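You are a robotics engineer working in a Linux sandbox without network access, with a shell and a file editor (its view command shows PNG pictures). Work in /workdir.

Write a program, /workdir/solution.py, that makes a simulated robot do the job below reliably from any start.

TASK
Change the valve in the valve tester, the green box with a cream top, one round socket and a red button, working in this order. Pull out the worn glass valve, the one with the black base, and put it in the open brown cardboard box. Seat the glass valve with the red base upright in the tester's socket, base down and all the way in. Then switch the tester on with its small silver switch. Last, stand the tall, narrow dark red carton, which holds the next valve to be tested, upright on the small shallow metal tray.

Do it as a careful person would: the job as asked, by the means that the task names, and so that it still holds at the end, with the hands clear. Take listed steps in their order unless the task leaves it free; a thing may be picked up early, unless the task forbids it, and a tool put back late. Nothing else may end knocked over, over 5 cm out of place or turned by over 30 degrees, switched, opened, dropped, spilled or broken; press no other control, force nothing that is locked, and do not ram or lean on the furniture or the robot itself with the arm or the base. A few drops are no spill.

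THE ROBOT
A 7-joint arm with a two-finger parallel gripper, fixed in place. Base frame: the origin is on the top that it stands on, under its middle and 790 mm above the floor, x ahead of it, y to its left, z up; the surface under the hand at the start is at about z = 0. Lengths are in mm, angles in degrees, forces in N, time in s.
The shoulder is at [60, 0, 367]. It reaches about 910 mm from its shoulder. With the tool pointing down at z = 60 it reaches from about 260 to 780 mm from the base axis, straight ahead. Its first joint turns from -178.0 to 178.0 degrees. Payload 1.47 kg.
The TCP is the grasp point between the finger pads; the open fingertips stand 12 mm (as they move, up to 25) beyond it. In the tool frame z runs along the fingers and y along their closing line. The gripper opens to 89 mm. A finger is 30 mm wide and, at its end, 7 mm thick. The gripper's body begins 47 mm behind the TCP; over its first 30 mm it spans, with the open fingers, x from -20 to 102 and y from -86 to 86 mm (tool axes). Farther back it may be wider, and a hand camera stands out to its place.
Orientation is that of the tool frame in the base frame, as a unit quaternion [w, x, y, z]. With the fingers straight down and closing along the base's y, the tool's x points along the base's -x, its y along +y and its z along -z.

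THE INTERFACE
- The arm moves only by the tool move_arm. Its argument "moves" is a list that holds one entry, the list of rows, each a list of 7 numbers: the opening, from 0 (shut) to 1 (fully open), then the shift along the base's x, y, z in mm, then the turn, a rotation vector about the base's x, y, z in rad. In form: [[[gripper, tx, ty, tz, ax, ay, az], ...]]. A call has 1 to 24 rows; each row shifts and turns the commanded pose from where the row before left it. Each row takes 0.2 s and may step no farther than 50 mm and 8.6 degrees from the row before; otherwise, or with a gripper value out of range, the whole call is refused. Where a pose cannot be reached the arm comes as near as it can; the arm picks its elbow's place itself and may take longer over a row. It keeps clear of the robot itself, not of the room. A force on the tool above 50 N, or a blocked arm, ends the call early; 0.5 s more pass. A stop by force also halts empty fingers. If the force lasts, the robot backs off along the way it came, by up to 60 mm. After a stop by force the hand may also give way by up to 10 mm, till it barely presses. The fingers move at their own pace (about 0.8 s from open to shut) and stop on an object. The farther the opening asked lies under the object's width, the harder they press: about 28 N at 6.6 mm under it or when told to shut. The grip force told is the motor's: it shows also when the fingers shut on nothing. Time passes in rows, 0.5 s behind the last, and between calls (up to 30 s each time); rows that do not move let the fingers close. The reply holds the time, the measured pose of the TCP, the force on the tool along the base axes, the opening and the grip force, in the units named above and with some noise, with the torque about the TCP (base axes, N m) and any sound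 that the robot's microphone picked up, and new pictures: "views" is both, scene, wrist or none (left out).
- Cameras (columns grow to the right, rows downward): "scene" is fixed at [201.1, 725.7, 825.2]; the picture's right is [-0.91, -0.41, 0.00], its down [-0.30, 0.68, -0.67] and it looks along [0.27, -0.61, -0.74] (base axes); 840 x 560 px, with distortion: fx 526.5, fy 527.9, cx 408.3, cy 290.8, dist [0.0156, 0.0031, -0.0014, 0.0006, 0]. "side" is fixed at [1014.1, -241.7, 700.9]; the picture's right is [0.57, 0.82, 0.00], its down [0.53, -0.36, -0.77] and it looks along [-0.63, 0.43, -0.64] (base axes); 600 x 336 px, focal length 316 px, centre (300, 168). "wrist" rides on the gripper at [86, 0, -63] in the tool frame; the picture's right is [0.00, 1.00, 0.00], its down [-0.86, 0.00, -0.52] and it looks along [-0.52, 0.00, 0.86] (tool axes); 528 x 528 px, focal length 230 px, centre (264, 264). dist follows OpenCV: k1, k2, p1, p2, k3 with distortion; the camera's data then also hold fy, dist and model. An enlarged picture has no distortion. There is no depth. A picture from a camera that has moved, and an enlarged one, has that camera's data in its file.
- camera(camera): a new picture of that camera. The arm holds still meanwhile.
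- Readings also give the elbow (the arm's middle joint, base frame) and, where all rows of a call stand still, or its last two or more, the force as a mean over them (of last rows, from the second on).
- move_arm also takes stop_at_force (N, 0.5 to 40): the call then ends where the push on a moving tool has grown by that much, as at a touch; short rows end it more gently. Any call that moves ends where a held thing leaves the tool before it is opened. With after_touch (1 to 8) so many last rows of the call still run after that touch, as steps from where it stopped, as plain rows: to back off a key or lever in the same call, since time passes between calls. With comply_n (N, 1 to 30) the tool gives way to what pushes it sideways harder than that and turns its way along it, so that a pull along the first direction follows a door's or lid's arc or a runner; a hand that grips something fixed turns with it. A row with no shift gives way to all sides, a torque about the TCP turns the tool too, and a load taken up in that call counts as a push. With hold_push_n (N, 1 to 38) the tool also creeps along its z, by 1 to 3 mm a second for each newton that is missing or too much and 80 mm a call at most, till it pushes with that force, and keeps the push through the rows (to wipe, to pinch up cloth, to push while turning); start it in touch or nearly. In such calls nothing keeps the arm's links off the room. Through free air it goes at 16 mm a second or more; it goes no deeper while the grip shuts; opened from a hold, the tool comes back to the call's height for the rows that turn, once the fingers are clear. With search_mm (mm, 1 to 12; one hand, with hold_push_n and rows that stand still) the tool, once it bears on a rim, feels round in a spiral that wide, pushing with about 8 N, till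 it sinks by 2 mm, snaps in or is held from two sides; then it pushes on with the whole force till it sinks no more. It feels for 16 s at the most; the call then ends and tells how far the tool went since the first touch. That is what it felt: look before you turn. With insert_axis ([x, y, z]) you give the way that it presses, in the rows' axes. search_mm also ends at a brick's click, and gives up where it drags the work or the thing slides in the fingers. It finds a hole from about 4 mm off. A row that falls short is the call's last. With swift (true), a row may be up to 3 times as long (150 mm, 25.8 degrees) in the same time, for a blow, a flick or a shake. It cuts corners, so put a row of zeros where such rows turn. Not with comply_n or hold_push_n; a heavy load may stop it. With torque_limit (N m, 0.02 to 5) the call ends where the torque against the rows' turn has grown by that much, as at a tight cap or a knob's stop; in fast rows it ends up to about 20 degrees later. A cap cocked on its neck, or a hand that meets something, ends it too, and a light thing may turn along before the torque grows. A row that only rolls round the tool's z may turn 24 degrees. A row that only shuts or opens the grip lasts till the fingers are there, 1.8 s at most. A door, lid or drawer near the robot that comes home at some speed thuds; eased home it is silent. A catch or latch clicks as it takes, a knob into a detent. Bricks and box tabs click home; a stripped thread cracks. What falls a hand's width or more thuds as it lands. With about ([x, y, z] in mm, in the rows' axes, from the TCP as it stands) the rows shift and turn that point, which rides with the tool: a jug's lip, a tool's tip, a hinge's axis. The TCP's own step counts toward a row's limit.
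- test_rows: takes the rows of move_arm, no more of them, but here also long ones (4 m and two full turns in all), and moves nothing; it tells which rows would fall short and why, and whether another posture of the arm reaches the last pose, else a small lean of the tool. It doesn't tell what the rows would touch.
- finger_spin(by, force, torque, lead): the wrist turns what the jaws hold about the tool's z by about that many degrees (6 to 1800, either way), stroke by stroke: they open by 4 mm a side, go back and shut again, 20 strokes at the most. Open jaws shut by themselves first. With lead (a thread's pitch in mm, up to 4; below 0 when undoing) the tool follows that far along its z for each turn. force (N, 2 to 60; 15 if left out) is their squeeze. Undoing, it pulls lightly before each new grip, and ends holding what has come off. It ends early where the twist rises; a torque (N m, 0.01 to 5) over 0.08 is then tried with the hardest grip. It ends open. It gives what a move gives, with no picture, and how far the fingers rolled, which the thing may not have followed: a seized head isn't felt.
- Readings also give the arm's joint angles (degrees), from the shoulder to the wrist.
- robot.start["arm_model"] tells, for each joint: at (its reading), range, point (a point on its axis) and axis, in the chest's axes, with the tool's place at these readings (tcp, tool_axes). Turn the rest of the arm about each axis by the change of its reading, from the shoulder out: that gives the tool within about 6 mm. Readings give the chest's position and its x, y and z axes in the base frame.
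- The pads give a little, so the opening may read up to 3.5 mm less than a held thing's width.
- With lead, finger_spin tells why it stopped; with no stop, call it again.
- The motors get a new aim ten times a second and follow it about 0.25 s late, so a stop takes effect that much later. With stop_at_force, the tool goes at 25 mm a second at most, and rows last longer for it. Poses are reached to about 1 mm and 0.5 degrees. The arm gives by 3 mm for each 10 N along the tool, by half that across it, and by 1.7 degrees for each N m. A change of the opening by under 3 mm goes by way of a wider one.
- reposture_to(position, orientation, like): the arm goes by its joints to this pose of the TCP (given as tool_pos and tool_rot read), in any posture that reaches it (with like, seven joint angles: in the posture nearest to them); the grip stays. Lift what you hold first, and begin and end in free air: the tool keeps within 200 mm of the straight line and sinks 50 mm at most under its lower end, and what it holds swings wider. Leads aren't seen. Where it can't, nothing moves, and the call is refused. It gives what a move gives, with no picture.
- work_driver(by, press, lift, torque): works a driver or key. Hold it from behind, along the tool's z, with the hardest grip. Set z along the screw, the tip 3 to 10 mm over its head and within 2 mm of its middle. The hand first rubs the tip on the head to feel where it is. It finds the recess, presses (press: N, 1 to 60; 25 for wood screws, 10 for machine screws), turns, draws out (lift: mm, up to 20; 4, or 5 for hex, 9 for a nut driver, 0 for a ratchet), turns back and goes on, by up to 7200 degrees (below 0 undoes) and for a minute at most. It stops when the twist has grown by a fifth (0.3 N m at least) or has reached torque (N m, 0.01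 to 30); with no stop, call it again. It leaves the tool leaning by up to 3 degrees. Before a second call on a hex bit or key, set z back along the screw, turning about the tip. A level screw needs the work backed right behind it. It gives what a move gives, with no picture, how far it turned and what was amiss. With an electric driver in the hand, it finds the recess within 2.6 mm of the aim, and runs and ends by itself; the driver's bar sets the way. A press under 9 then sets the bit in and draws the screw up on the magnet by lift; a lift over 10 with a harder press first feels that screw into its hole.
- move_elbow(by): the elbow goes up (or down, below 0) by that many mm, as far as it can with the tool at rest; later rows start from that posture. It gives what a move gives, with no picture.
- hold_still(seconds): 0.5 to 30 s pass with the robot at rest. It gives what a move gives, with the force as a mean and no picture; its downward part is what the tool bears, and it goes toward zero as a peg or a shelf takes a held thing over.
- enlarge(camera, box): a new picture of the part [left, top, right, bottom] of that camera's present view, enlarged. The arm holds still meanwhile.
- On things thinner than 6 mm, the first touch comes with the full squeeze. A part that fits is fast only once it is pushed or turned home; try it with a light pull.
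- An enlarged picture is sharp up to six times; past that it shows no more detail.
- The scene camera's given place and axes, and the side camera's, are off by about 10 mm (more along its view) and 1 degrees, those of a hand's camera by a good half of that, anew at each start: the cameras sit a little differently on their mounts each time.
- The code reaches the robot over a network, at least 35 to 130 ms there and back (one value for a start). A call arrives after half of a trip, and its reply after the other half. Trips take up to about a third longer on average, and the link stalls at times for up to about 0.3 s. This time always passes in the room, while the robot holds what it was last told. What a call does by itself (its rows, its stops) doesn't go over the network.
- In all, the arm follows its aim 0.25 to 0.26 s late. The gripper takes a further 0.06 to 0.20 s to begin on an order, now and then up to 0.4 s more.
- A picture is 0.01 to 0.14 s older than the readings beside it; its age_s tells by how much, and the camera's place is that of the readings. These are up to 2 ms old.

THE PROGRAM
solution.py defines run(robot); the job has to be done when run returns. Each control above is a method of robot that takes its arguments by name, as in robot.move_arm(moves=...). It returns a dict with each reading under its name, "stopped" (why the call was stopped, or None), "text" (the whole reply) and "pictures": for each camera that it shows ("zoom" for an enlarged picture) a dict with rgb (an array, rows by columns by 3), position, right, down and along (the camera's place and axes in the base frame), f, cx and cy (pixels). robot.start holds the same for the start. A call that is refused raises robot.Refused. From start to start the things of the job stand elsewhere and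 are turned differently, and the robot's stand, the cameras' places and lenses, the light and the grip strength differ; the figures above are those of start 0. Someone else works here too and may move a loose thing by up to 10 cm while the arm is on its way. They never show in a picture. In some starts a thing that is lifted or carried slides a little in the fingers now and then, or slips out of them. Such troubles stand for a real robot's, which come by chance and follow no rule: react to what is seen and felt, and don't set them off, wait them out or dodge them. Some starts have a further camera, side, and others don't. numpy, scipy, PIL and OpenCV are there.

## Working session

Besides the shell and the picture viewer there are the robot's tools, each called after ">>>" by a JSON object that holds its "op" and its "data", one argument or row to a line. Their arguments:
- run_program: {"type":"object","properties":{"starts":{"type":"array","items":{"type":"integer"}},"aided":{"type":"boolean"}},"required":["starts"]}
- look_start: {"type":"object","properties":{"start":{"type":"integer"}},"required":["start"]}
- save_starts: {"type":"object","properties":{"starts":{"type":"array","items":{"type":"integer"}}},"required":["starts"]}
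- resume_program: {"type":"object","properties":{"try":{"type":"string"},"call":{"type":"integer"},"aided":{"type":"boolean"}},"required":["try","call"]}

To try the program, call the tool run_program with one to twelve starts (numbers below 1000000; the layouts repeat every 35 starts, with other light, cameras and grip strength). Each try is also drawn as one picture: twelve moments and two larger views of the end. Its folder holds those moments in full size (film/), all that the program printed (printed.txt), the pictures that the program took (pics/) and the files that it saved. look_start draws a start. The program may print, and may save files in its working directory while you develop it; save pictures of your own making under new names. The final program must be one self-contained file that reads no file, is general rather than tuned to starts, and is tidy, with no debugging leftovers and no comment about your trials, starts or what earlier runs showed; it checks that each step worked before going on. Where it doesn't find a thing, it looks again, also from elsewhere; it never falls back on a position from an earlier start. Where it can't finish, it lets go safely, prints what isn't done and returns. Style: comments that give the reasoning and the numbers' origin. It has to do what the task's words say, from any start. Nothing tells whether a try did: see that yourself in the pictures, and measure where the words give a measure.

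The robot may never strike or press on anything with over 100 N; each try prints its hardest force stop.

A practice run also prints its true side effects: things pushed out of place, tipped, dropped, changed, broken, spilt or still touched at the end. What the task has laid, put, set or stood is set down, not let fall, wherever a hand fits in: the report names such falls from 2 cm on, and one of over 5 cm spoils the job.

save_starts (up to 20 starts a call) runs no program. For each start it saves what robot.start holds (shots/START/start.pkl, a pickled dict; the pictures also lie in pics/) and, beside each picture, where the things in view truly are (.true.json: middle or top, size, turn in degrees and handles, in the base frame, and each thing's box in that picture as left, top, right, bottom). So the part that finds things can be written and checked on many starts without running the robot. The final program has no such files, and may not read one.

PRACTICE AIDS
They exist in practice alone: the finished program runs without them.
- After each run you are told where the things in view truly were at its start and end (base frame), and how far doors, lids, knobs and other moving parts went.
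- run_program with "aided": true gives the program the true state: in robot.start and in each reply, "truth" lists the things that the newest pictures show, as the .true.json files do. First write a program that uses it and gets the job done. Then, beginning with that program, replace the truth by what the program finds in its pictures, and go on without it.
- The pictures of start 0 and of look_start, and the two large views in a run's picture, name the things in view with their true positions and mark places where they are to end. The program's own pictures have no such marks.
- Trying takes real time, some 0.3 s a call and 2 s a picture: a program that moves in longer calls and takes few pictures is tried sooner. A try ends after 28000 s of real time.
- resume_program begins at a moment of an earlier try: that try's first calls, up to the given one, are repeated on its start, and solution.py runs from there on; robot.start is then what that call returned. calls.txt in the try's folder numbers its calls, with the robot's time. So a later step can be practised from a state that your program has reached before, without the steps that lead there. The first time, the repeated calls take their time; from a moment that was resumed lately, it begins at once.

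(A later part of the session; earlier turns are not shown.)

```bash
cd /workdir; cat src/d_things.py
```

```text
# ---------------------------------------------------------------- the things of the job

SPINS = np.arange(-150, 151, 10.0)  # the tool's yaw against the arm's heading; the last joint allows a little more


def within(corners, points):
    """Which points lie within the corners' convex hull, seen from above."""
    outline = cv2.convexHull(np.float32(corners[:, :2]))[:, 0]
    sides = np.roll(outline, -1, 0) - outline
    away = points[..., None, :2] - outline
    return (sides[:, 0] * away[..., 1] - sides[:, 1] * away[..., 0] >= 0).all(-1)


class Thing:
    """Something of known shape and size. `foot` is the middle of its underside and `axes` its own frame, z up."""

    name, size = "", (0, 0, 0)
    # Its outline is an edge in `feature` of at least `least`, within `slack` mm of the model's. Where it stands,
    # more than the share `sure` of that outline shows; beside it, one or two sides match at the most.
    feature, least, slack, sure = None, 0.15, 0.8, 0.45
    yaws, lowest, small = [0], 0, False  # the turns to try; its least height in the relief; whether to enlarge it
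    play = (8, 8, 0, 0, 0, 8)  # how far a fit may shift and turn it; it stays on the surface that it stands on
    vouched = False  # set where a search from several sides found it at a place that a single look had doubted

    def __init__(self, foot, axes):
        self.foot, self.axes = np.array(foot, float), np.array(axes, float)

    @property
    def yaw(self):
        return bearing(self.axes[:, 0])

    @property
    def middle(self):
        return self.at([0, 0, self.size[2] / 2])

    @property
    def upright(self):
        return self.axes[2, 2] > 0.95

    def at(self, points):
        return self.foot + np.asarray(points, float) @ self.axes.T

    def local(self, points):
        return (points - self.foot) @ self.axes

    def out_of(self, place, axes):
        """The same thing in the base frame, if it is given in the frame that has this place and these axes."""
        return type(self)(place + axes @ self.foot, axes @ self.axes)

    def into(self, place, axes):
        return self.out_of(-place @ axes, axes.T)

    def corners(self, margin=0.0):
        x, y, z = self.size
        return cuboid((-x / 2 - margin, -y / 2 - margin, -margin), (x / 2 + margin, y / 2 + margin, z + margin))

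    def parts(self):
        """Cuboids (centre, size) in its own frame that the hand keeps off."""
        return [((0, 0, self.size[2] / 2), self.size)]

    def blocks(self):
        return [(self.at(centre), self.axes, size) for centre, size in self.parts()]

    def covers(self, points, margin):
        """Which of these points lie under or over the thing, or within the margin of that."""
        return within(self.at(self.corners(margin)), points)

    @classmethod
    def find(cls, plan):
        """The best of the likely spots whose outline the pictures bear out and whose height is right, or None."""
        best, best_mark = None, 0.0
        for spot, score in plan.best(cls.score, cls.yaws):
            if score < 0.12:
                break
            thing = cls([*spot[:2], 0], turn_z(spot[2]))
            views = plan.open_views(thing)
            if views and np.percentile(np.append(plan.heights[thing.covers(GROUND, 0)], 0), 85) >= cls.lowest:
                thing, share = thing.fitted(views)
                if share > cls.sure and score * share ** 2 > best_mark:
                    best, best_mark = thing, score * share ** 2
        return best

    def silhouette(self, view, corners, spacing):
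        """Points along the outline that a convex solid with these corners has in the picture, evenly spread there."""
        pixels = view.project(self.at(corners))
        ring = cv2.convexHull(np.float32(pixels), clockwise=True, returnPoints=False)[:, 0]
        points, along = [], []
        for a, b in zip(ring, np.roll(ring, -1)):
            count = np.linalg.norm(pixels[b] - pixels[a]) / (spacing * self.scale(view))
            shares = np.linspace(0.08, 0.92, int(np.clip(count, 2, 60)))
            points += [corners[a] + share * (corners[b] - corners[a]) for share in shares]
            along += [unit(corners[b] - corners[a])] * len(shares)
        return np.array(points), np.array(along)

    def scale(self, view):
        """Pixels for each millimetre at its distance."""
        return view.focal / np.linalg.norm(self.middle - view.place)

    def fitted(self, views, play=None, frame=np.eye(3), reach=7.0):
        """A copy moved onto the edges in these pictures, and the share of its outline that was borne out.

        `play` (mm, degrees) is along and about the axes of `frame`; `reach` is in mm.
        """
        def moved(change):
            return type(self)(self.foot + frame @ change[:3], turn(frame @ change[3:]) @ self.axes)

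        edges = {view: self.edges(view) for view in views}

        def outline(change, view):
            thing, (points, along) = moved(change), edges[view]
            return edge_pixels(view, thing.at(points), along @ thing.axes.T)

        per_mm = max(self.scale(view) for view in views)
        slack = max(1.5, self.slack * per_mm)
        reaches = np.maximum(reach * per_mm * np.array([1, 0.6, 0.3, 0.15]), 1.5 * slack)
        change, share = fit_edges(views, type(self).feature, outline, np.zeros(6), play or self.play, reaches,
                                  self.least, slack)
        return moved(change), share


class Place(Thing):
    """Somewhere to set a thing down. spots() gives rows of x, y, z, the lean allowed and the cost of the spot."""

    # The hand comes and leaves `hover` above its lowest pose. A touch that comes over `leeway` mm early is a touch
    # on the rim. `askew` is the cost of each degree by which the hand is out of square with the place.
    floor, rim, hover, leeway, askew = 0.0, 0.0, 70.0, 7.0, 0.0


class Tester(Place):
    """Its frame: the middle of the panel, x to the right and y to the back for someone reading the panel."""

    name, size, feature, yaws = "valve tester", (200, 170, 60), brightness, range(0, 360, 6)
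    sure, floor, rim = 0.4, 60.0, 14.0
    SOCKET = np.array([30, 25, 64.0])  # the floor of the socket, which is 36 mm wide inside
    SWITCH = np.array([-70, -40, 60.0])  # the lever's pivot
    DISPLAY = patch((45, -45), (62, 15), 60, 1.5)

    @staticmethod
    def score(mean):
        """A pale panel with a dark edge, a dark display and a red button."""
        panel = np.concatenate([patch((-45, 30), (85, 85), 60, 8), patch((0, -68), (170, 10), 60, 8),
                                patch((78, 25), (20, 90), 60, 8)])
        return (mean(light, panel) * (1 - mean(light, rectangle((0, 0), (206, 176), 60)[0]))
                * (1 - mean(light, Tester.DISPLAY)) * mean(redness, patch((-20, -50), (12, 8), 65)))

    def edges(self, view):
        (panel, around), (display, along) = rectangle((0, 0), (190, 160), 60), rectangle((45, -45), (74, 24), 60)
        return np.concatenate([panel, display]), np.concatenate([around, -along])

    def parts(self):
        """Its case, socket, switch and button."""
        return [((0, 0, 30), self.size), ((30, 25, 69), (42, 42, 18)), ((-70, -40, 72), (14, 28, 26)),
                ((-20, -50, 64), (28, 22, 10))]

    def spots(self):
        return np.array([[*self.at(self.SOCKET), 0, 0]])

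    def holds(self, valve):
        return valve.upright and np.linalg.norm(self.local(valve.foot) - self.SOCKET) < 7

    def is_on(self, view):
        """Its display then shows orange figures: about 1 in ochre, against under 0.3 when it is dark."""
        return np.percentile(np.nan_to_num(view.sample(ochre, self.at(self.DISPLAY))), 90) > 0.5

    def calibrated(self, views):
        """Fits the panel's place and the camera's seat on the hand together, and corrects the mount.

        The panel is a flat pattern of known size, so pictures from several sides tell the two apart. The last
        parameter is how far blur makes pale parts spread, in pixels.
        """
        mount, (points, along) = views[0].mount, self.edges(None)

        def outline(parameters, view):
            if not np.array_equal(mount.fix, parameters[3:9]):
                mount.correct(parameters[3:9])
            pixels, normals = edge_pixels(view, placed(points, parameters), along @ turn_z(parameters[2]).T)
            return pixels + parameters[9] * normals, normals

        best, share = fit_edges(views, brightness, outline, [*self.foot[:2], self.yaw, *mount.fix, 0.6],
                                (20, 20, 5, 6, 6, 12, 0.7, 0.7, 0.7, 0.5), (12, 8, 4, 2, 2), 0.15, 1.5)
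        mount.correct(best[3:9] if share > self.sure else np.zeros(6))
        for view in views:
            view.maps.clear()
        if share <= self.sure:
            raise Trouble("the valve tester isn't seen well")
        return Tester([*best[:2], 0], turn_z(best[2]))


class Lamp(Thing):
    """The work lamp over the tester (shade and arm, in the tester's frame). It hangs above the hand camera's view."""

    def parts(self):
        return [((0, -44, 560), (130, 130, 100)), ((-150, 25, 580), (300, 200, 50))]


class Box(Place):
    """Open at the top, 200 by 160 mm inside; its flaps hang down outside."""

    name, size, feature, yaws = "cardboard box", (248, 208, 100), ochre, range(0, 180, 5)
    least, slack, floor, rim, hover, leeway = 0.08, 3.0, 6.0, 94.0, 115.0, 30.0

    @staticmethod
    def score(mean):
        return (mean(cardboard, patch((0, 0), (190, 150), 100, 10)) * mean(cardboard, rectangle((0, 0), (204, 164), 100)[0]) ** 2
                * (1 - mean(cardboard, rectangle((0, 0), (230, 190), 100)[0])))

    def edges(self, view):
        """The rim, wherever the flaps don't stand out beyond it in the picture."""
        rim = cuboid((-108, -88, 100), (108, 88, 100))[::2]
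        points, along = self.silhouette(view, np.concatenate([rim, cuboid((-124, -104, 25), (124, 104, 25))[::2]]), 8)
        return points[points[:, 2] > 99], along[points[:, 2] > 99]

    def parts(self):
        walls = []
        for side in (-1, 1):
            walls += [((side * 104, 0, 50), (8, 176, 100)), ((0, side * 84, 50), (216, 8, 100)),
                      ((side * 114, 0, 32), (20, 176, 64)), ((0, side * 94, 32), (216, 20, 64))]
        return walls

    def spots(self):
        """Best in the middle and upright. A valve leaning by 12 degrees still rights itself; beyond, it is laid."""
        floor = patch((0, 0), (150, 110), self.floor, 11)
        return np.array([[*self.at(point), lean, np.hypot(*point[:2]) / 20 + cost]
                         for point in floor for lean, cost in ((0, 0), (12, 12), (30, 40), (90, 45), (-90, 45))])

    def holds(self, thing):
        return (np.abs(self.local(thing.middle)) < (100, 80, 70)).all()


class Tray(Place):
    name, size, feature, yaws = "metal tray", (94, 70, 14), brightness, range(0, 180, 5)
    least, slack, sure, floor, rim, hover, askew = 0.1, 1.6, 0.5, 2.0, 12.0, 90.0, 0.15

    @staticmethod
    def score(mean):
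        """A low ring in the relief, grey within. Its rim shines: on each side it is brighter than the bench outside."""
        sides = [mean(brightness, patch(middle, size, 14, 3))
                 - mean(brightness, patch(middle + 6 * unit(np.array(middle, float)), size, 14, 3))
                 for middle, size in (((44, 0), (0, 60)), ((-44, 0), (0, 60)), ((0, 32), (84, 0)), ((0, -32), (84, 0)))]
        return (np.prod(ramp(np.array(sides), -0.05, 0.5), 0) ** 0.25 * mean((10, 25), rectangle((0, 0), (90, 66), 14, 4)[0])
                * (1 - mean(coloured, patch((0, 0), (70, 46), 2))) ** 2)

    def edges(self, view):
        return rectangle((0, 0), self.size[:2], 14, 3)

    def spots(self):
        return np.array([[*self.at([x, 0, self.floor]), 0, abs(x) / 2] for x in (0, -12, 12)])

    def holds(self, thing):
        return thing.upright and (np.abs(self.local(thing.at(thing.corners()))[:, :2]) < (47, 35)).all()


class Bench(Place):
    """Bare bench between the things of the job, where a thing can be stood up, turned or left."""

    name, leeway = "bench", 12.0

    def __init__(self, room, near):
        super().__init__(near, np.eye(3))
        things = [thing for kind, thing in room.things.items() if kind is not Lamp]
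        known = np.concatenate([[near]] + [thing.at(thing.corners()) for thing in things])
        # The bench is convex, so it extends under all that lies between things that stand on it.
        bare = within(known, GROUND) & (ndimage.maximum_filter(room.heights, 17) < 10)
        for thing in things:
            bare &= ~thing.covers(GROUND, 45)
        self.bare = GROUND[::4, ::4][bare[::4, ::4]]
        self.costs = np.linalg.norm(self.bare - near, axis=1) / 100 + (100 - room.gap(self.bare + 100 * UP)) / 5

    def spots(self):
        """Upright if at all possible; else lying along the arm, from where it is easiest to stand up."""
        rows = [[*spot, lean, cost + extra] for spot, cost in zip(self.bare, self.costs)
                for lean, extra in ((0, 0), (90, 60), (-90, 60))]
        return np.reshape(rows, (-1, 5))


class Item(Thing):
    """Something to be carried: `width` across where it is gripped, and within `radius` of its long axis."""

    width, radius = 0.0, 0.0

    @property
    def opening(self):
        """The fingers' opening for coming down round it. What has fallen tends to lie close to other things."""
        return self.width + (26 if self.upright else 14)

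    def spheres(self):
        """They reach 10 mm beyond the foot, since it may slide that far in the fingers on the way."""
        return np.array([[*self.at([0, 0, z]), self.radius] for z in np.linspace(self.radius - 10, self.size[2] - self.radius, 5)])

    def grip_yaws(self, heading):
        return heading + SPINS

    def grips(self, heading):
        """Groups of (poses, costs); all poses of a group hold the thing in the same way.

        A deep grip leaves most length to slide along. A slight lean outward suits the arm, and turns the camera
        toward the thing.
        """
        if not self.upright:
            yield from self.lying_grips(heading)
            return
        yaws = self.grip_yaws(heading)
        for depth, shallow in ((28, 0), (19, 6), (10, 14), (2, 24)):
            for pitch, awkward in ((10, 0), (20, 0.5), (0, 1), (28, 2), (-10, 3), (36, 4), (45, 7)):
                poses = np.array([[*self.at([0, 0, self.size[2] - depth]), yaw, pitch] for yaw in yaws])
                yield poses, shallow + awkward + np.abs(yaws - heading) / 40

    def lying_grips(self, heading):
        """The hand leans so that a quarter turn about the closing line stands the thing up, or else stays steep.

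        Best is a grip near the top end with the fingertips just over what it lies on; in a tight spot they only
        reach past its axis.
        """
        toward_top, half = bearing(self.axes[:, 2]), self.size[0] / 2
        holds = np.array([[*self.at([0, 0, self.size[2] - back]) - below * UP, abs(back - 25) / 4 + half - below]
                          for back in (15, 25, 35, 50, 65) for below in (half - 3.5, 4)])
        for side, pitch in ((0, -25), (180, 60), (0, -33), (180, 48), (0, -15), (0, 0), (180, 0), (0, 20), (180, 20)):
            # How far the fingers' lower corners hang under the TCP.
            hang = fingertip(self.width) * np.cos(np.radians(pitch)) + 15 * abs(np.sin(np.radians(pitch)))
            spin = wrap(toward_top + side - heading)
            poses = np.array([[*hold[:3] + hang * UP, heading + spin, pitch] for hold in holds])
            yield poses, holds[:, 3] + abs(spin) / 40

    @classmethod
    def find_fallen(cls, plan, room):
        """Standing or lying anywhere: a blob of its size in the relief that the room doesn't account for."""
        labels, count = ndimage.label(ndimage.binary_closing(room.gap(GROUND + plan.heights[..., None] * UP) > 12))
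        guesses = []
        for blob in (labels == label for label in range(1, count + 1)):
            if not 12 <= blob.sum() <= 350:
                continue
            cells = GROUND[blob]
            middle = cells.mean(0)
            floor = max([0] + [thing.floor for thing in room.things.values()
                               if isinstance(thing, Place) and thing.covers(middle, 0)])
            if np.percentile(plan.heights[blob], 80) - floor > 0.65 * cls.size[2]:
                guesses += [cls(middle + floor * UP, turn_z(yaw)) for yaw in cls.yaws[::3]]
                continue
            along = np.linalg.eigh(np.cov(cells.T))[1][:, 2]
            middle += along * np.percentile((cells - middle) @ along, [2, 98]).mean() + (floor + cls.size[0] / 2) * UP
            guesses += [cls(middle - way * cls.size[2] / 2, np.column_stack([UP, np.cross(way, UP), way]))
                        for way in (along, -along)]
        marks = [guess.likeness(plan.views) for guess in guesses]
        if not marks or max(marks) < 0.3:
            return None
        rough = guesses[np.argmax(marks)]
        fine, share = rough.fitted(plan.views, reach=10.0)
        thing = fine if share > 0.3 else rough
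        thing.vouched = True
        return thing

    def shows(self, views, feature, z):
        """The feature's mean on its long axis at this height, over all pictures."""
        values = np.array([view.sample(feature, self.at(patch((0, 0), (8, 8), z))) for view in views])
        return np.nansum(values) / max(1, np.isfinite(values).sum())


class Carton(Item):
    name, size, feature, yaws = "dark red carton", (38, 38, 95), blush, range(0, 90, 8)
    least, slack, lowest, width, radius = 0.08, 1.2, 75, 38.0, 26.0

    @staticmethod
    def score(mean):
        return (mean(redness, patch((0, 0), (30, 30), 95)) * mean(redness, patch((0, 0), (26, 26), 55))
                * mean(redness, patch((0, 0), (26, 26), 10)) * (1 - mean(redness, rectangle((0, 0), (48, 48), 95, 4)[0])))

    def edges(self, view):
        """Between the fingers its top lies in the hand's shadow, so the side toward the camera stands out as well."""
        corners = self.corners()
        points, along = self.silhouette(view, corners, 2.5)
        if np.linalg.norm(self.at([0, 0, 95]) - view.place) < 130:
            side = self.silhouette(view, corners[np.argsort(corners[:, :2] @ self.local(view.place)[:2])[4:]], 2.5)
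            upper = side[0][:, 2] > 94
            points, along = np.concatenate([points, side[0][upper]]), np.concatenate([along, side[1][upper]])
        return points, along

    def likeness(self, views):
        return self.shows(views, redness, 50)

    def grip_yaws(self, heading):
        return heading + wrap(self.yaw + 90 * np.arange(4) - heading)


class Valve(Item):
    """A base 31 mm wide and 21 high under a glass 28 mm wide."""

    size, small, width, radius = (31, 31, 81), True, 28.0, 16.0

    @property
    def play(self):
        """Standing, it looks the same however it is turned."""
        return (8, 8, 0, 0, 0, 0 if self.upright else 8)

    def edges(self, view):
        """Clear glass shows little outline, so these are mainly the base's."""
        if not self.upright:
            return self.silhouette(view, np.concatenate([circle(15.5, z)[0] for z in (0, 21)]), 1.5)
        eye = self.local(view.place)
        # The near foot of the glass is an edge that faces inward.
        points, along = circle(14.1, 21, bearing(eye) + np.arange(-75, 76, 5))
        return tuple(np.concatenate(part) for part in zip((points, -along), *self.lines(eye)))

    @classmethod
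    def find_on(cls, tester, heights):
        """Glass has no colour to go by; a valve on the tester is known as the thing of its height there."""
        high = tester.covers(GROUND, 10) & (heights > 110) & (heights < 165)
        labels, count = ndimage.label(ndimage.binary_closing(high))
        if count == 0:
            return None
        blob = labels == 1 + np.argmax(np.bincount(labels.ravel())[1:])
        middle, socket = GROUND[blob].mean(0), tester.at(Tester.SOCKET)
        if blob.sum() < 5:
            return None
        return cls(socket if np.linalg.norm((middle - socket)[:2]) < 14 else middle + 60 * UP, np.eye(3))


class RedValve(Valve):
    name, feature, least, lowest = "valve with the red base", blush, 0.08, 40

    @staticmethod
    def score(mean):
        return (mean(redness, circle(12, 10)[0]) * (1 - mean(redness, circle(23, 10)[0])) ** 2
                * (1 - mean(redness, patch((0, 0), (12, 12), 55))))

    def likeness(self, views):
        return self.shows(views, redness, 10) * (1 - self.shows(views, redness, 65))

    def lines(self, eye):
        """The base's near lower edge, its far upper edge, and its two sides, whose spacing tells its distance."""
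        near, graze = bearing(eye), np.degrees(np.arccos(15.5 / max(15.5, np.hypot(*eye[:2]))))
        yield circle(15.5, 0, near + np.arange(-75, 76, 5))
        yield circle(15.5, 20, near + np.r_[70:150:5, 215:295:5])
        for side in (-1, 1) if graze > 60 else ():
            points = 15.3 * compass(near + side * graze) + np.arange(1, 20)[:, None] * UP
            yield points, np.tile(side * UP, (len(points), 1))


class WornValve(Valve):
    name, feature, least, slack, sure = "valve with the black base", darkness, 0.05, 0.7, 0.5

    @classmethod
    def find(cls, plan):
        return None

    def likeness(self, views):
        return 0.5 + self.shows(views, darkness, 10) - self.shows(views, darkness, 70)

    def lines(self, eye):
        """The base's side mirrors the panel; what stands out is its upper rim and the silvered dome."""
        yield circle(15.4, 20, bearing(eye) + np.arange(-110, 111, 5))
        yield circle(12.4, 68, bearing(eye) + np.arange(70, 291, 5))
```

```bash
cd /workdir; cat src/e_job.py; cat dev/tail.py dev/hook_drop.py dev/st.py dev/pv.py
```

```text
# ---------------------------------------------------------------- the job

class Job:
    HOVER = 70.0  # mm above a grip: the fingertips are then 20 mm over the thing's top
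    # The sweep over the bench, as (radius, heading, height) about the arm's first axis. Its poses lie 100 mm over
    # the tallest things of a workbench and short of the lamp, and some 80 mm apart, which suits stereo.
    SWEEP = [(380, -6, 350), (380, 6, 350), (380, 18, 350), (380, 30, 350), (380, 42, 350), (380, 54, 350),
             (490, 56, 340), (610, 52, 320), (600, 40, 320), (490, 42, 340), (490, 29, 340), (490, 16, 340)]

    def __init__(self, robot):
        self.robot = robot
        self.arm = Arm(robot)
        self.mount = Mount(self.arm)
        self.linkage = Linkage(robot.start)
        self.room = Room(self.linkage)
        self.things = self.room.things
        self.last_known = {}

    # ---- moving

    def spheres(self):
        hand = hand_spheres(self.arm.width)
        return np.concatenate([hand, self.arm.held.spheres()]) if self.arm.held else hand

    def travel(self, pose):
        self.arm.move(*self.room.route(self.arm.pose, pose, self.spheres()), step=35 if self.arm.held else 45)

    def back_off(self):
        """Straight up, over the things of the job, and takes stock of what the fingers hold."""
        arm = self.arm
        if arm.held and arm.width < arm.held.width / 2:
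            self.last_known[type(arm.held)] = arm.held.out_of(arm.place, arm.axes)
            arm.held = None
            self.robot.hold_still(seconds=2)  # for it to come to rest
        if arm.pose[2] < 185:
            arm.follow([raised(arm.pose, 185 - arm.pose[2])], step=20)
        if not arm.held and arm.opening < FULL_OPENING:
            arm.grip(FULL_OPENING)

    def vantage(self, point, spin=0.0):
        """A roomy pose with the camera straight over the point, or None."""
        poses, costs = [], []
        for z in (175, 200, 240, 290):
            for pitch in (5, 20, 35):
                for more in (0, -20, 20):
                    pose = np.array([0, 0, z, self.linkage.heading(point) + spin + more, pitch])
                    poses.append(shifted(pose, (point - tool_axes(pose) @ self.mount.place) * [1, 1, 0]))
                    costs.append(abs(z - 200) / 25 + abs(pitch - 20) / 8 + abs(more) / 10)
        return self.room.choose(np.array(poses), np.array(costs), self.spheres())[1]

    # ---- looking

    def look(self, thing=None):
        """A picture from where the hand is, enlarged round the thing if that is small."""
        arm = self.arm
        if thing and thing.small:
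            arm.rest()
            whole = View(self.mount.first_picture, arm, self.mount)
            pixels, side = whole.project(thing.at(thing.edges(whole)[0])), len(whole.rgb)
            margin = 20 * whole.focal / np.linalg.norm(thing.foot - whole.place)
            size = int(np.clip(np.ptp(pixels, axis=0).max() + 2 * margin, side / 6, side))
            left, top = np.clip((pixels.min(0) + pixels.max(0) - size) / 2, 0, side - size).astype(int).tolist()
            picture = self.robot.enlarge(camera="wrist", box=[left, top, left + size, top + size])["pictures"]["zoom"]
        else:
            picture = arm.rest(views="wrist")["pictures"]["wrist"]
        view = View(picture, arm, self.mount)
        if arm.held and type(thing) is not type(arm.held):
            view.hidden.append(arm.held.at(arm.held.corners(5)))
        return view

    def look_from(self, stations):
        """Pictures from over these (point, spin), as far as the arm gets there."""
        views = []
        for point, spin in stations:
            pose = self.vantage(point, spin)
            if pose is not None:
                self.travel(pose)
                views.append(self.look())
        return views

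    def survey(self, attempt):
        """Maps the bench, calibrates the camera on the tester's panel and finds the things of the job."""
        poses = [np.append(self.linkage.around(*station), [station[1] + 15 * attempt, 25]) for station in self.SWEEP]
        if attempt == 0:
            self.arm.unwind(poses[0], poses[0][3])
        elif Lamp in self.things:
            self.travel(poses[0])
        views = []
        for pose in poses:
            self.arm.move(pose, step=45)
            views.append(self.look())
        # Most of the ground in view is bare bench, which is grey: its tint is the camera's colour cast.
        self.mount.bench_tint += np.nanmedian([sample(tint(view), view.project(GROUND[40:130:2, 80:190:2])) for view in views], (0, 1, 2))
        area = GROUND[0, 0, :2], GROUND[-1, -1, :2]
        spot, _ = next(Plan(views, None, *area).best(Tester.score, Tester.yaws))
        tester = Tester([*spot[:2], 0], turn_z(spot[2])).calibrated(views)
        self.things[Lamp] = Lamp(tester.foot, tester.axes)
        self.room.set_fixtures(relief(views))
        # Only pictures with the hand turned tell a sideways error of the camera's seat from one of the panel's place.
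        tester = tester.calibrated(views + self.look_from([(tester.foot, spin) for spin in (70, 0, -70)]))
        plan = Plan(views, relief(views), *area)
        self.room.set_fixtures(plan.heights)
        self.room.note(tester)
        for kind in (Box, Tray, Carton, RedValve, WornValve):
            self.recognise(kind, plan)
        return True

    def recognise(self, kind, plan):
        thing = kind.find(plan)
        if not thing and issubclass(kind, Valve) and Tester in self.things:
            if kind is WornValve or kind in self.last_known:
                thing = kind.find_on(self.things[Tester], plan.heights)
        if not thing and issubclass(kind, Item) and kind in self.last_known:
            thing = kind.find_fallen(plan, self.room)
        if thing and thing.upright:
            self.room.note(thing)
        elif thing:
            self.things[kind] = thing
        return thing

    def need(self, kind):
        """The thing; if it is lost, it is looked for where it was last, and then all over the bench."""
        if kind in self.things:
            return self.things[kind]
        last = self.last_known.get(kind)
        places = [self.linkage.around(*place) for place in ((620, 5), (430, 15), (620, 25), (430, 45), (700, 47))]
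        if last:
            places = [last.middle] + sorted(places, key=lambda place: np.linalg.norm(place - last.middle))
        for place in places:
            heading = self.linkage.heading(place)
            centre = self.linkage.around(np.clip(np.linalg.norm((place - self.linkage.shoulder)[:2]), 420, 780), heading)
            views = self.look_from([(centre + turn_z(heading) @ [ahead, aside, 0], 0) for ahead, aside in
                                    ((-30, 0), (-30, 80), (-100, 45), (-100, -45), (-30, -80))])
            if len(views) >= 3:
                thing = self.recognise(kind, Plan(views, relief(views), place[:2] - 200, place[:2] + 200))
                if thing:
                    thing.vouched |= bool(last) and np.linalg.norm(thing.middle - last.middle) < 6
                    return thing
        raise Trouble(f"the {kind.name} isn't found")

    def confirm(self, kind):
        """Looks whether a thing is still where it was seen; gives the small shift by which its place was off."""
        believed = self.things[kind]
        seen, share = believed.fitted([self.look(believed)])
        if share < kind.sure:
            if believed.vouched:
                return np.zeros(3)
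            self.last_known[kind] = self.things.pop(kind)
            raise Trouble(f"the {kind.name} is no longer where it was")
        self.things[kind] = seen
        if np.abs(seen.at(seen.corners()) - believed.at(seen.corners())).max() > 6:
            raise Trouble(f"the {kind.name} has shifted")
        return seen.foot - believed.foot

    def check_grip(self):
        """Looks at the held thing, which may have slid down in the fingers or swung about the line they close on."""
        arm = self.arm
        believed = arm.held.out_of(arm.place, arm.axes)
        view = self.look(believed)
        fits = []
        for slide in (0, 8, -8, 16, -16, 24):
            for swing in (0, -10, 10):
                guess = arm.held.out_of(arm.place - slide * UP, arm.axes @ turn([0, swing, 0]))
                fits.append(guess.fitted([view], (10, 2, 10, 0, 10, 0), arm.axes))
        seen, share = max(fits, key=lambda fit: fit[1])
        # One picture tells the distance to about 2 mm, so the place known from before the grip is kept within that.
        if share > seen.sure and np.linalg.norm(seen.at(seen.corners()) - believed.at(seen.corners()), axis=1).max() > 4.5:
            arm.held = seen.into(arm.place, arm.axes)

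    # ---- taking and putting

    def plan_put(self, held, place):
        """(cost, pose) of the best pose that stands a thing, held in this way, on the place."""
        up = held.axes[:, 2]
        spots = np.repeat(place.spots(), len(SPINS), 0)
        spins = np.resize(SPINS, len(spots))
        poses = np.column_stack([spots[:, :3], self.linkage.heading(spots[:, :3]) + spins,
                                 np.degrees(np.arctan2(up[0], -up[2])) + spots[:, 3]])
        axes = tool_axes(poses)
        poses[:, :2] -= axes[:, :2] @ held.middle
        poses[:, 2] -= (axes[:, 2] @ held.at(held.corners()).T).min(1)
        costs = spots[:, 4] + np.abs(spins) / 40 + place.askew * np.abs(wrap(poses[:, 3] - place.yaw, 90))
        return self.room.choose(poses, costs, hand_spheres(held.width + 20), place.hover, type(held))

    def plan_take(self, thing, place):
        """(cost, pose) of the grip that is best for taking the thing and for setting it down together."""
        best = (np.inf, None)
        for poses, costs in thing.grips(self.linkage.heading(thing.foot)):
            if costs.min() < best[0]:
                cost, pose = self.room.choose(poses, costs, hand_spheres(thing.opening), self.HOVER, type(thing))
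                if cost < best[0]:
                    cost += self.plan_put(thing.into(pose[:3], tool_axes(pose)), place)[0]
                if cost < best[0]:
                    best = cost, pose
        return best

    def take(self, kind, pose):
        arm = self.arm
        # A valve in the socket is where the socket is, and the panel is much the plainer to see.
        seated, opening = self.things[Tester].holds(self.things[kind]), self.things[kind].opening
        self.travel(raised(pose, self.HOVER))
        pose = shifted(pose, self.confirm(Tester if seated else kind))
        arm.grip(opening)
        arm.move(raised(pose, self.HOVER))
        arm.trim()
        arm.move(pose, step=10, stop_at_force=4)
        if kind is not WornValve and not seated:
            arm.move(shifted(pose, self.confirm(kind)), step=10)
        arm.trim()
        arm.grip(0)
        arm.rest()
        thing = self.last_known[kind] = self.things.pop(kind)
        if abs(arm.width - kind.width) > 5:
            arm.grip(opening)
            raise Trouble(f"the fingers didn't get the {kind.name}")
        arm.held = thing.into(arm.place, arm.axes)
        arm.held.foot[1] -= arm.held.middle[1]  # the fingers centre it
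        arm.move(raised(arm.pose, self.HOVER), step=12)

    def lower(self, pose, place):
        """Lowers the held thing till it touches; tells whether that was on the place's floor."""
        arm = self.arm
        touched = arm.follow([raised(pose, place.rim + 8)], step=10, stop_at_force=4)
        if not touched:
            arm.trim()
            touched = arm.follow([raised(pose, -20)], step=10, stop_at_force=4)
        arm.rest()
        return touched and arm.place[2] - pose[2] < place.leeway

    def put(self, place):
        arm, kind = self.arm, type(self.arm.held)

        def hover(nudge):
            pose = self.plan_put(arm.held, place)[1]
            if pose is None:
                raise Trouble(f"the hand has no room at the {place.name}")
            pose = shifted(pose, turn_z(pose[3]) @ [*nudge, 0])
            self.travel(raised(pose, place.hover))
            return pose

        pose = hover((0, 0))
        if type(place) is not Bench:
            self.confirm(type(place))
            place = self.things[type(place)]
        # If it meets a rim, it has either just slid or the aim is off by more than the socket's play of 2.5 mm.
        for nudge in ((0, 0), (0, 0), (3, 0), (-3, 0), (0, 3), (0, -3), (6, 0), (-6, 0)):
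            # With the hand leaning far, the camera sees the held thing end on.
            if kind is not WornValve and abs(pose[4]) < 47 and arm.held.out_of(arm.place, arm.axes).axes[2, 2] > 0.8:
                self.check_grip()
            pose = hover(nudge)
            if self.lower(pose, place):
                break
            arm.move(raised(pose, place.hover), step=20)
        else:
            raise Trouble(f"the {kind.name} doesn't go down on the {place.name}")
        thing = self.things[kind] = arm.held.out_of(pose[:3], tool_axes(pose))
        arm.held = None
        arm.grip(kind.width + 20)
        arm.move(raised(pose, place.hover), step=20)
        if type(place) is Bench:
            self.last_known[kind] = self.things.pop(kind)
        elif kind is not WornValve:
            self.confirm(kind)

    def bring(self, kind, goal):
        """One try at getting a thing to its place; tells whether it is there.

        A thing that no one grip can both take and put, as is likely if it lies, first goes to a free spot of the bench.
        """
        arm, place = self.arm, self.need(goal)
        if not arm.held:
            thing = self.need(kind)
            if place.holds(thing):
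                return True
            pose = self.plan_take(thing, place)[1]
            if pose is None:
                del self.things[kind]
                place = Bench(self.room, thing.middle * [1, 1, 0])
                self.things[kind] = thing
                pose = self.plan_take(thing, place)[1]
            if pose is None:
                self.last_known[kind] = self.things.pop(kind)
                raise Trouble(f"the hand has no room to take the {kind.name}")
            self.take(kind, pose)
        elif self.plan_put(arm.held, place)[1] is None:
            place = Bench(self.room, self.last_known[kind].middle * [1, 1, 0])
        self.put(place)
        return kind in self.things and self.things[goal].holds(self.things[kind])

    # ---- the switch

    def switch_on(self, attempt):
        """Tips the lever toward the back with the flat of the shut fingers; tells whether the display is lit."""
        arm, tester = self.arm, self.need(Tester)
        back, heading = tester.axes[:, 1], self.linkage.heading(tester.foot)
        # The fingertips start 32 mm in front of the pivot and 13 mm over the panel, which clears the lever's collar.
        tips = tester.at(Tester.SWITCH + [0, -32, 13])
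        poses = np.array([[*tips, heading + wrap(tester.yaw + side - heading), pitch] for side in (180, 0) for pitch in (15, 5, 25)])
        poses[:, :3] -= fingertip(0) * tool_axes(poses)[..., 2]
        costs = np.abs(poses[:, 3] - heading) / 40 + np.abs(poses[:, 4] - 15) / 5
        pose = self.room.choose(poses, costs, hand_spheres(0), self.HOVER, Tester)[1]
        if pose is None:
            raise Trouble("the hand has no room at the switch")
        self.travel(raised(pose, self.HOVER))
        pose = shifted(pose, self.confirm(Tester))
        arm.grip(0)
        arm.move(pose, step=10, stop_at_force=4)
        arm.trim()
        # The lever takes about 3 N and catches only near its end, so the last millimetres are crept till it stops.
        if not arm.follow([shifted(pose, 23 * back)], step=4, stop_at_force=12):
            arm.follow([shifted(pose, (29 + attempt) * back)], step=0.6, stop_at_force=5 + attempt)
        arm.move(pose, raised(pose, self.HOVER), step=15)
        arm.grip(FULL_OPENING)
        return any(tester.is_on(view) for view in self.look_from([(tester.at(Tester.DISPLAY.mean(0)), 0)]))

    # ---- the whole

    def finish(self, attempt):
        """Leaves the hand empty and clear. What it still holds is set on a free spot, or failing that where it is."""
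        arm = self.arm
        if arm.held and attempt < 2:
            self.put(Bench(self.room, self.last_known[type(arm.held)].middle * [1, 1, 0]))
        elif arm.held:
            arm.follow([raised(arm.pose, 20 - arm.pose[2])], step=10, stop_at_force=4)
            width, arm.held = arm.held.width, None
            arm.grip(width + 20)
        self.back_off()
        return True

    def persist(self, step, attempts):
        """Tries a step till it tells that it has worked."""
        for attempt in range(attempts):
            try:
                if attempt:
                    self.back_off()
                if step(attempt):
                    return True
            except (Trouble, self.robot.Refused) as trouble:
                print("Trying again:", trouble)
        return False


def run(robot):
    job = Job(robot)
    steps = [("finding the valve tester", job.survey, 3),
             ("putting the worn valve in the box", lambda attempt: job.bring(WornValve, Box), 8),
             ("seating the new valve", lambda attempt: job.bring(RedValve, Tester), 8),
             ("switching the tester on", job.switch_on, 4),
             ("standing the carton on the tray", lambda attempt: job.bring(Carton, Tray), 8)]
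    while steps and job.persist(*steps[0][1:]):
        steps.pop(0)
    job.persist(job.finish, 4)
    print("Not done: " + "; ".join(step[0] for step in steps) if steps else "All steps are done.")


# ======== DEV ONLY
import pickle, time, traceback, builtins
np.set_printoptions(precision=1, suppress=True, linewidth=200)
_LOG = []
def log(*a): _LOG.append(' '.join(str(x) for x in a))
def print(*a): log('PRINT', *a); builtins.print(*a)
class Rec:
    def __init__(s, robot): s.r = robot; s.start = robot.start; s.Refused = robot.Refused; s.log = [('start', {}, robot.start, 'start')]; s.stack = ['']; s.truth = robot.start.get('truth', []); s.clock = 0
    def __getattr__(s, n):
        def f(**k):
            r = getattr(s.r, n)(**k); s.log.append((n, k, r, s.stack[-1])); s.clock = r.get('clock', s.clock)
            if r.get('pictures'): s.truth = r.get('truth', [])
            if r.get('stopped'): log('    STOP', len(s.log) - 1, r['stopped'][:90], r.get('tool_pos'), r.get('force'), r.get('width'))
            snd = [l for l in r.get('text', '').split('\n') if 'sound' in l]
            if snd: log('    SOUND', len(s.log) - 1, snd)
            return r
        return f
    def save(s):
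        for n, k, r, t in s.log:
            for c, p in (r.get('pictures') or {}).items():
                if 'rgb' in p: p['png'] = cv2.imencode('.png', p.pop('rgb'))[1]
        pickle.dump(s.log, open('log.pkl', 'wb')); open('trace.txt', 'w').write('\n'.join(_LOG) + '\n')
_TN = {'Box': 'mailing carton', 'Carton': 'boxed power valve', 'Tray': 'parts tray', 'RedValve': 'power valve', 'WornValve': 'power valve', 'Tester': 'valve tester socket'}
def _fmt(x, rb=None):
    if isinstance(x, type): return x.__name__
    if isinstance(x, Thing):
        o = '%s%s y%.0f t%.0f' % (type(x).__name__, x.foot, x.yaw, np.degrees(np.arccos(np.clip(x.axes[2, 2], -1, 1))))
        c = [t for t in (rb.truth if rb else []) if t['name'] == _TN.get(type(x).__name__)]
        if c:
            m = x.at(Tester.SOCKET) if isinstance(x, Tester) else x.middle
            t = min(c, key=lambda t: np.linalg.norm(np.array(t.get('centre', t.get('top'))) - m)); o += ' err%s tt%s' % (m - t.get('centre', t.get('top')), t.get('tilt'))
        return o
    if isinstance(x, tuple): return '(' + ', '.join(_fmt(y, rb) for y in x) + ')'
    if isinstance(x, (float, np.floating)): return '%.2f' % x
    if isinstance(x, (Plan, View, list)): return type(x).__name__
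    return str(x)
def _trace(rb, cls, name, quiet=False, after=None):
    f = getattr(cls, name)
    def g(self, *a, **k):
        tag = name + ''.join('_' + x.__name__ for x in a[:1] if isinstance(x, type)); rb.stack.append(tag); t = time.process_time(); i = len(rb.log); out = '!'
        try:
            out = f(self, *a, **k); return out
        finally:
            rb.stack.pop()
            if not quiet: log('[%d-%d t%.0f c%.1f] %s(%s) -> %s %s' % (i, len(rb.log) - 1, rb.clock, time.process_time() - t, name, ', '.join(_fmt(x) for x in a), _fmt(out, rb), after(self, *a) if after else ''))
    setattr(cls, name, g)
_run = run
def run(robot):
    rb = Rec(robot); t0 = time.time()
    for n in ('survey', 'recognise', 'confirm', 'plan_take', 'take', 'put', 'switch_on', 'back_off'): _trace(rb, Job, n)
    for n in ('look_from', 'need'): _trace(rb, Job, n, quiet=True)
    _trace(rb, Job, 'check_grip', after=lambda j: _fmt(j.arm.held.out_of(j.arm.place, j.arm.axes), rb) if j.arm.held else '')
    _trace(rb, Job, 'lower', after=lambda j, p, pl: '%s gap %.0f' % (j.arm.place - p[:3], j.room.clearance(p[None], hand_spheres(50))[0]))
    ft = Thing.fitted
    def fitted(self, views, *a, **k):
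        r = ft(self, views, *a, **k)
        if rb.stack[-1].startswith(('confirm', 'recog')) and (len(views) == 1 or r[1] > .3): log('      fit %.2f' % r[1], _fmt(r[0], rb))
        if rb.stack[-1] == 'check_grip': _G.append(r)
        if len(_G) == 18: b = max(_G, key=lambda x: x[1]); log('      grip first %.2f best %.2f' % (_G[0][1], b[1]), _fmt(b[0], rb)); _G.clear()
        return r
    _G = []; Thing.fitted = fitted
    on = Tester.is_on
    def is_on(self, view): log('      display %.2f' % np.percentile(np.nan_to_num(view.sample(ochre, self.at(self.DISPLAY))), 90)); return on(self, view)
    Tester.is_on = is_on
    if 'HOOK' in globals(): HOOK(rb)
    try: _run(rb)
    except Exception: log(traceback.format_exc()); builtins.print(traceback.format_exc()[-900:])
    finally: log('real %.0f clock %.0f' % (time.time() - t0, rb.clock)); rb.save()
def HOOK(rb):
    so=[t for t in rb.start['truth'] if t['name']=='mailing carton']
    key=int(so[0]['centre'][0]) if so else 0
    plan={430:(WornValve,.55,20),456:(WornValve,.08,20),452:(RedValve,.0,25),390:(RedValve,.5,20),397:(Carton,.0,28),425:(Carton,.3,25),406:(Carton,.0,-28),382:(RedValve,.0,-22)}
    which=plan.get(key); log('HOOK',key,which); put=Job.put; done=[]
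    def put2(self,place):
        arm=self.arm
        if which and type(arm.held) is which[0] and not done:
            done.append(1); pose=raised(self.plan_put(arm.held,place)[1],place.hover)
            P=between([arm.pose]+self.room.route(arm.pose,pose,self.spheres()),30,7); P=list(P[:int(which[1]*len(P))])
            p=(P[-1] if P else arm.pose).copy(); p[4]+=which[2]
            arm.follow(P+[p]); arm.opening=60; h=arm.held; arm.held=None; arm.send([[0]*6]); arm.held=h; arm.grip(0)
        return put(self,place)
    Job.put=put2
"""offline job state after the survey of a logged run (cached)"""
from t_grip import *
class Fake:
    class Refused(Exception): pass
    def __init__(s,start): s.start=start
def state(path):
    r=setup(path); job=Job(Fake(r.L[0][2])); job.mount=r.mount; f=f'/workdir/tmp/st_{r.name}.pkl'
    if os.path.exists(f):
        h,th=pickle.load(open(f,'rb')); job.room.set_fixtures(h)
        for n,(foot,axes) in th.items(): job.things[globals()[n]]=globals()[n](foot,axes)
    else:
        sv=r.views('survey')[:12]; t=Tester([*r.panel[:2],0],turn_z(r.panel[2])).fitted(sv)[0]
        job.things[Lamp]=Lamp(t.foot,t.axes); plan=Plan(sv,relief(sv),GROUND[0,0,:2],GROUND[-1,-1,:2]); job.room.set_fixtures(plan.heights); job.room.note(t)
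        for k in (Box,Tray,Carton,RedValve,WornValve): job.recognise(k,plan)
        pickle.dump((job.room.heights,{k.__name__:(v.foot,v.axes) for k,v in job.things.items()}),open(f,'wb'))
    return r,job
def scan(r,idx,place):
    vs=[v for v in r.V if v.i in idx]; return Plan(vs,relief(vs),np.array(place[:2])-200.,np.array(place[:2])+200.)
def hmap(job,extra=()):
    im=cv2.applyColorMap(np.uint8(np.clip(job.room.heights*2,0,255)),cv2.COLORMAP_TURBO)[::-1,::-1]; im=cv2.resize(im,None,fx=4,fy=4,interpolation=cv2.INTER_NEAREST)
    for t in list(job.things.values())+list(extra):
        if isinstance(t,Lamp): continue
        c=t.at(t.corners()); px=np.column_stack([(902.5-c[:,1])*.8,(1002.5-c[:,0])*.8]); cv2.polylines(im,[cv2.convexHull(px.astype(np.int32))],True,(255,255,255),1)
    return im
import sys,glob,pickle,time,os; sys.path.insert(0,'/workdir/dev')
for _f in sorted(glob.glob('/workdir/src/[a-e]_*.py')): exec(compile(open(_f).read(),_f,'exec'))
from logs import load; from mont import mont
np.set_printoptions(precision=1,suppress=True,linewidth=200)
class Run:
        s.name=path.split('/')[-1]; L=load(path); s.L=L
        class R: start=L[0][2]
        s.arm=arm=Arm(R); s.mount=Mount(arm); s.V=[]; s.truth={}
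        for i,(n,k,r,t) in enumerate(L[1:],1):
            if 'tool_pos' in r: arm.read(r)
            for c,p in (r.get('pictures') or {}).items():
                if c in('wrist','zoom'):
                    v=View(p,arm,s.mount); v.tag=t; v.i=i; v.truth=r.get('truth',[]); s.V.append(v)
        for v in s.views('survey')[::-1]:
            for t in v.truth:
                c=np.array(t.get('centre',t.get('top',[0,0,0]))); n=t['name']
                n={'mailing carton':'box','boxed power valve':'carton','parts tray':'tray','valve tester socket':'socket','valve tester':'tester'}.get(n,n)
                if n=='power valve': n='worn' if c[2]>80 else 'red'
                if n=='radio microphone pack': n+=str(c[0])
                s.truth[n]=dict(t,c=c)
        so=s.truth['socket']['c']; s.panel=np.array([*(so+turn_z(-135)@[-30,-25,0])[:2],-135.])
        f=f'/workdir/tmp/fix_{s.name}.npy'
        if os.path.exists(f): s.mount.correct(np.load(f))
    def views(s,*tags): return [v for v in s.V if v.tag in tags]
RUNS=sorted(glob.glob('/workdir/runs/007_*'))
def ortho(v,spot,size,z,res=0.5):
    u,w=np.meshgrid(np.arange(-size[0]/2,size[0]/2,res)+res/2,-np.arange(-size[1]/2,size[1]/2,res)-res/2)
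    return cv2.remap(v.rgb[...,::-1].copy(),v.project(placed(np.stack([u,w,0*u+z],-1),spot)).astype(np.float32),None,cv2.INTER_CUBIC)
def bench(r):
    r.mount.bench_tint=np.zeros(2)
    g=np.stack(np.meshgrid(np.arange(300,750,10.),np.arange(0,550,10.),[0.]),-1).reshape(-1,3)
    r.mount.bench_tint=np.nanmedian(np.concatenate([sample(tint(v).astype(np.float32),v.project(g)) for v in r.views('survey')]),0)
def show(m,lo=0,hi=1): 
    im=cv2.cvtColor((ramp(np.nan_to_num(m),lo,hi)*255).astype(np.uint8),cv2.COLOR_GRAY2BGR); im[np.isnan(m)]=(90,0,0); return im
def bgr(v,gain=1): return cv2.convertScaleAbs(v.rgb[...,::-1].copy(),alpha=gain)
def dots(im,px,col=(0,255,0)):
    for p in px: cv2.circle(im,(int(p[0]*4),int(p[1]*4)),5,col,-1,cv2.LINE_AA,2)
    return im
def tr(v,name,near):
    c=[t for t in v.truth if t['name']==name]; return min(c,key=lambda t:np.linalg.norm(np.array(t['centre'])-near)) if c else None
```

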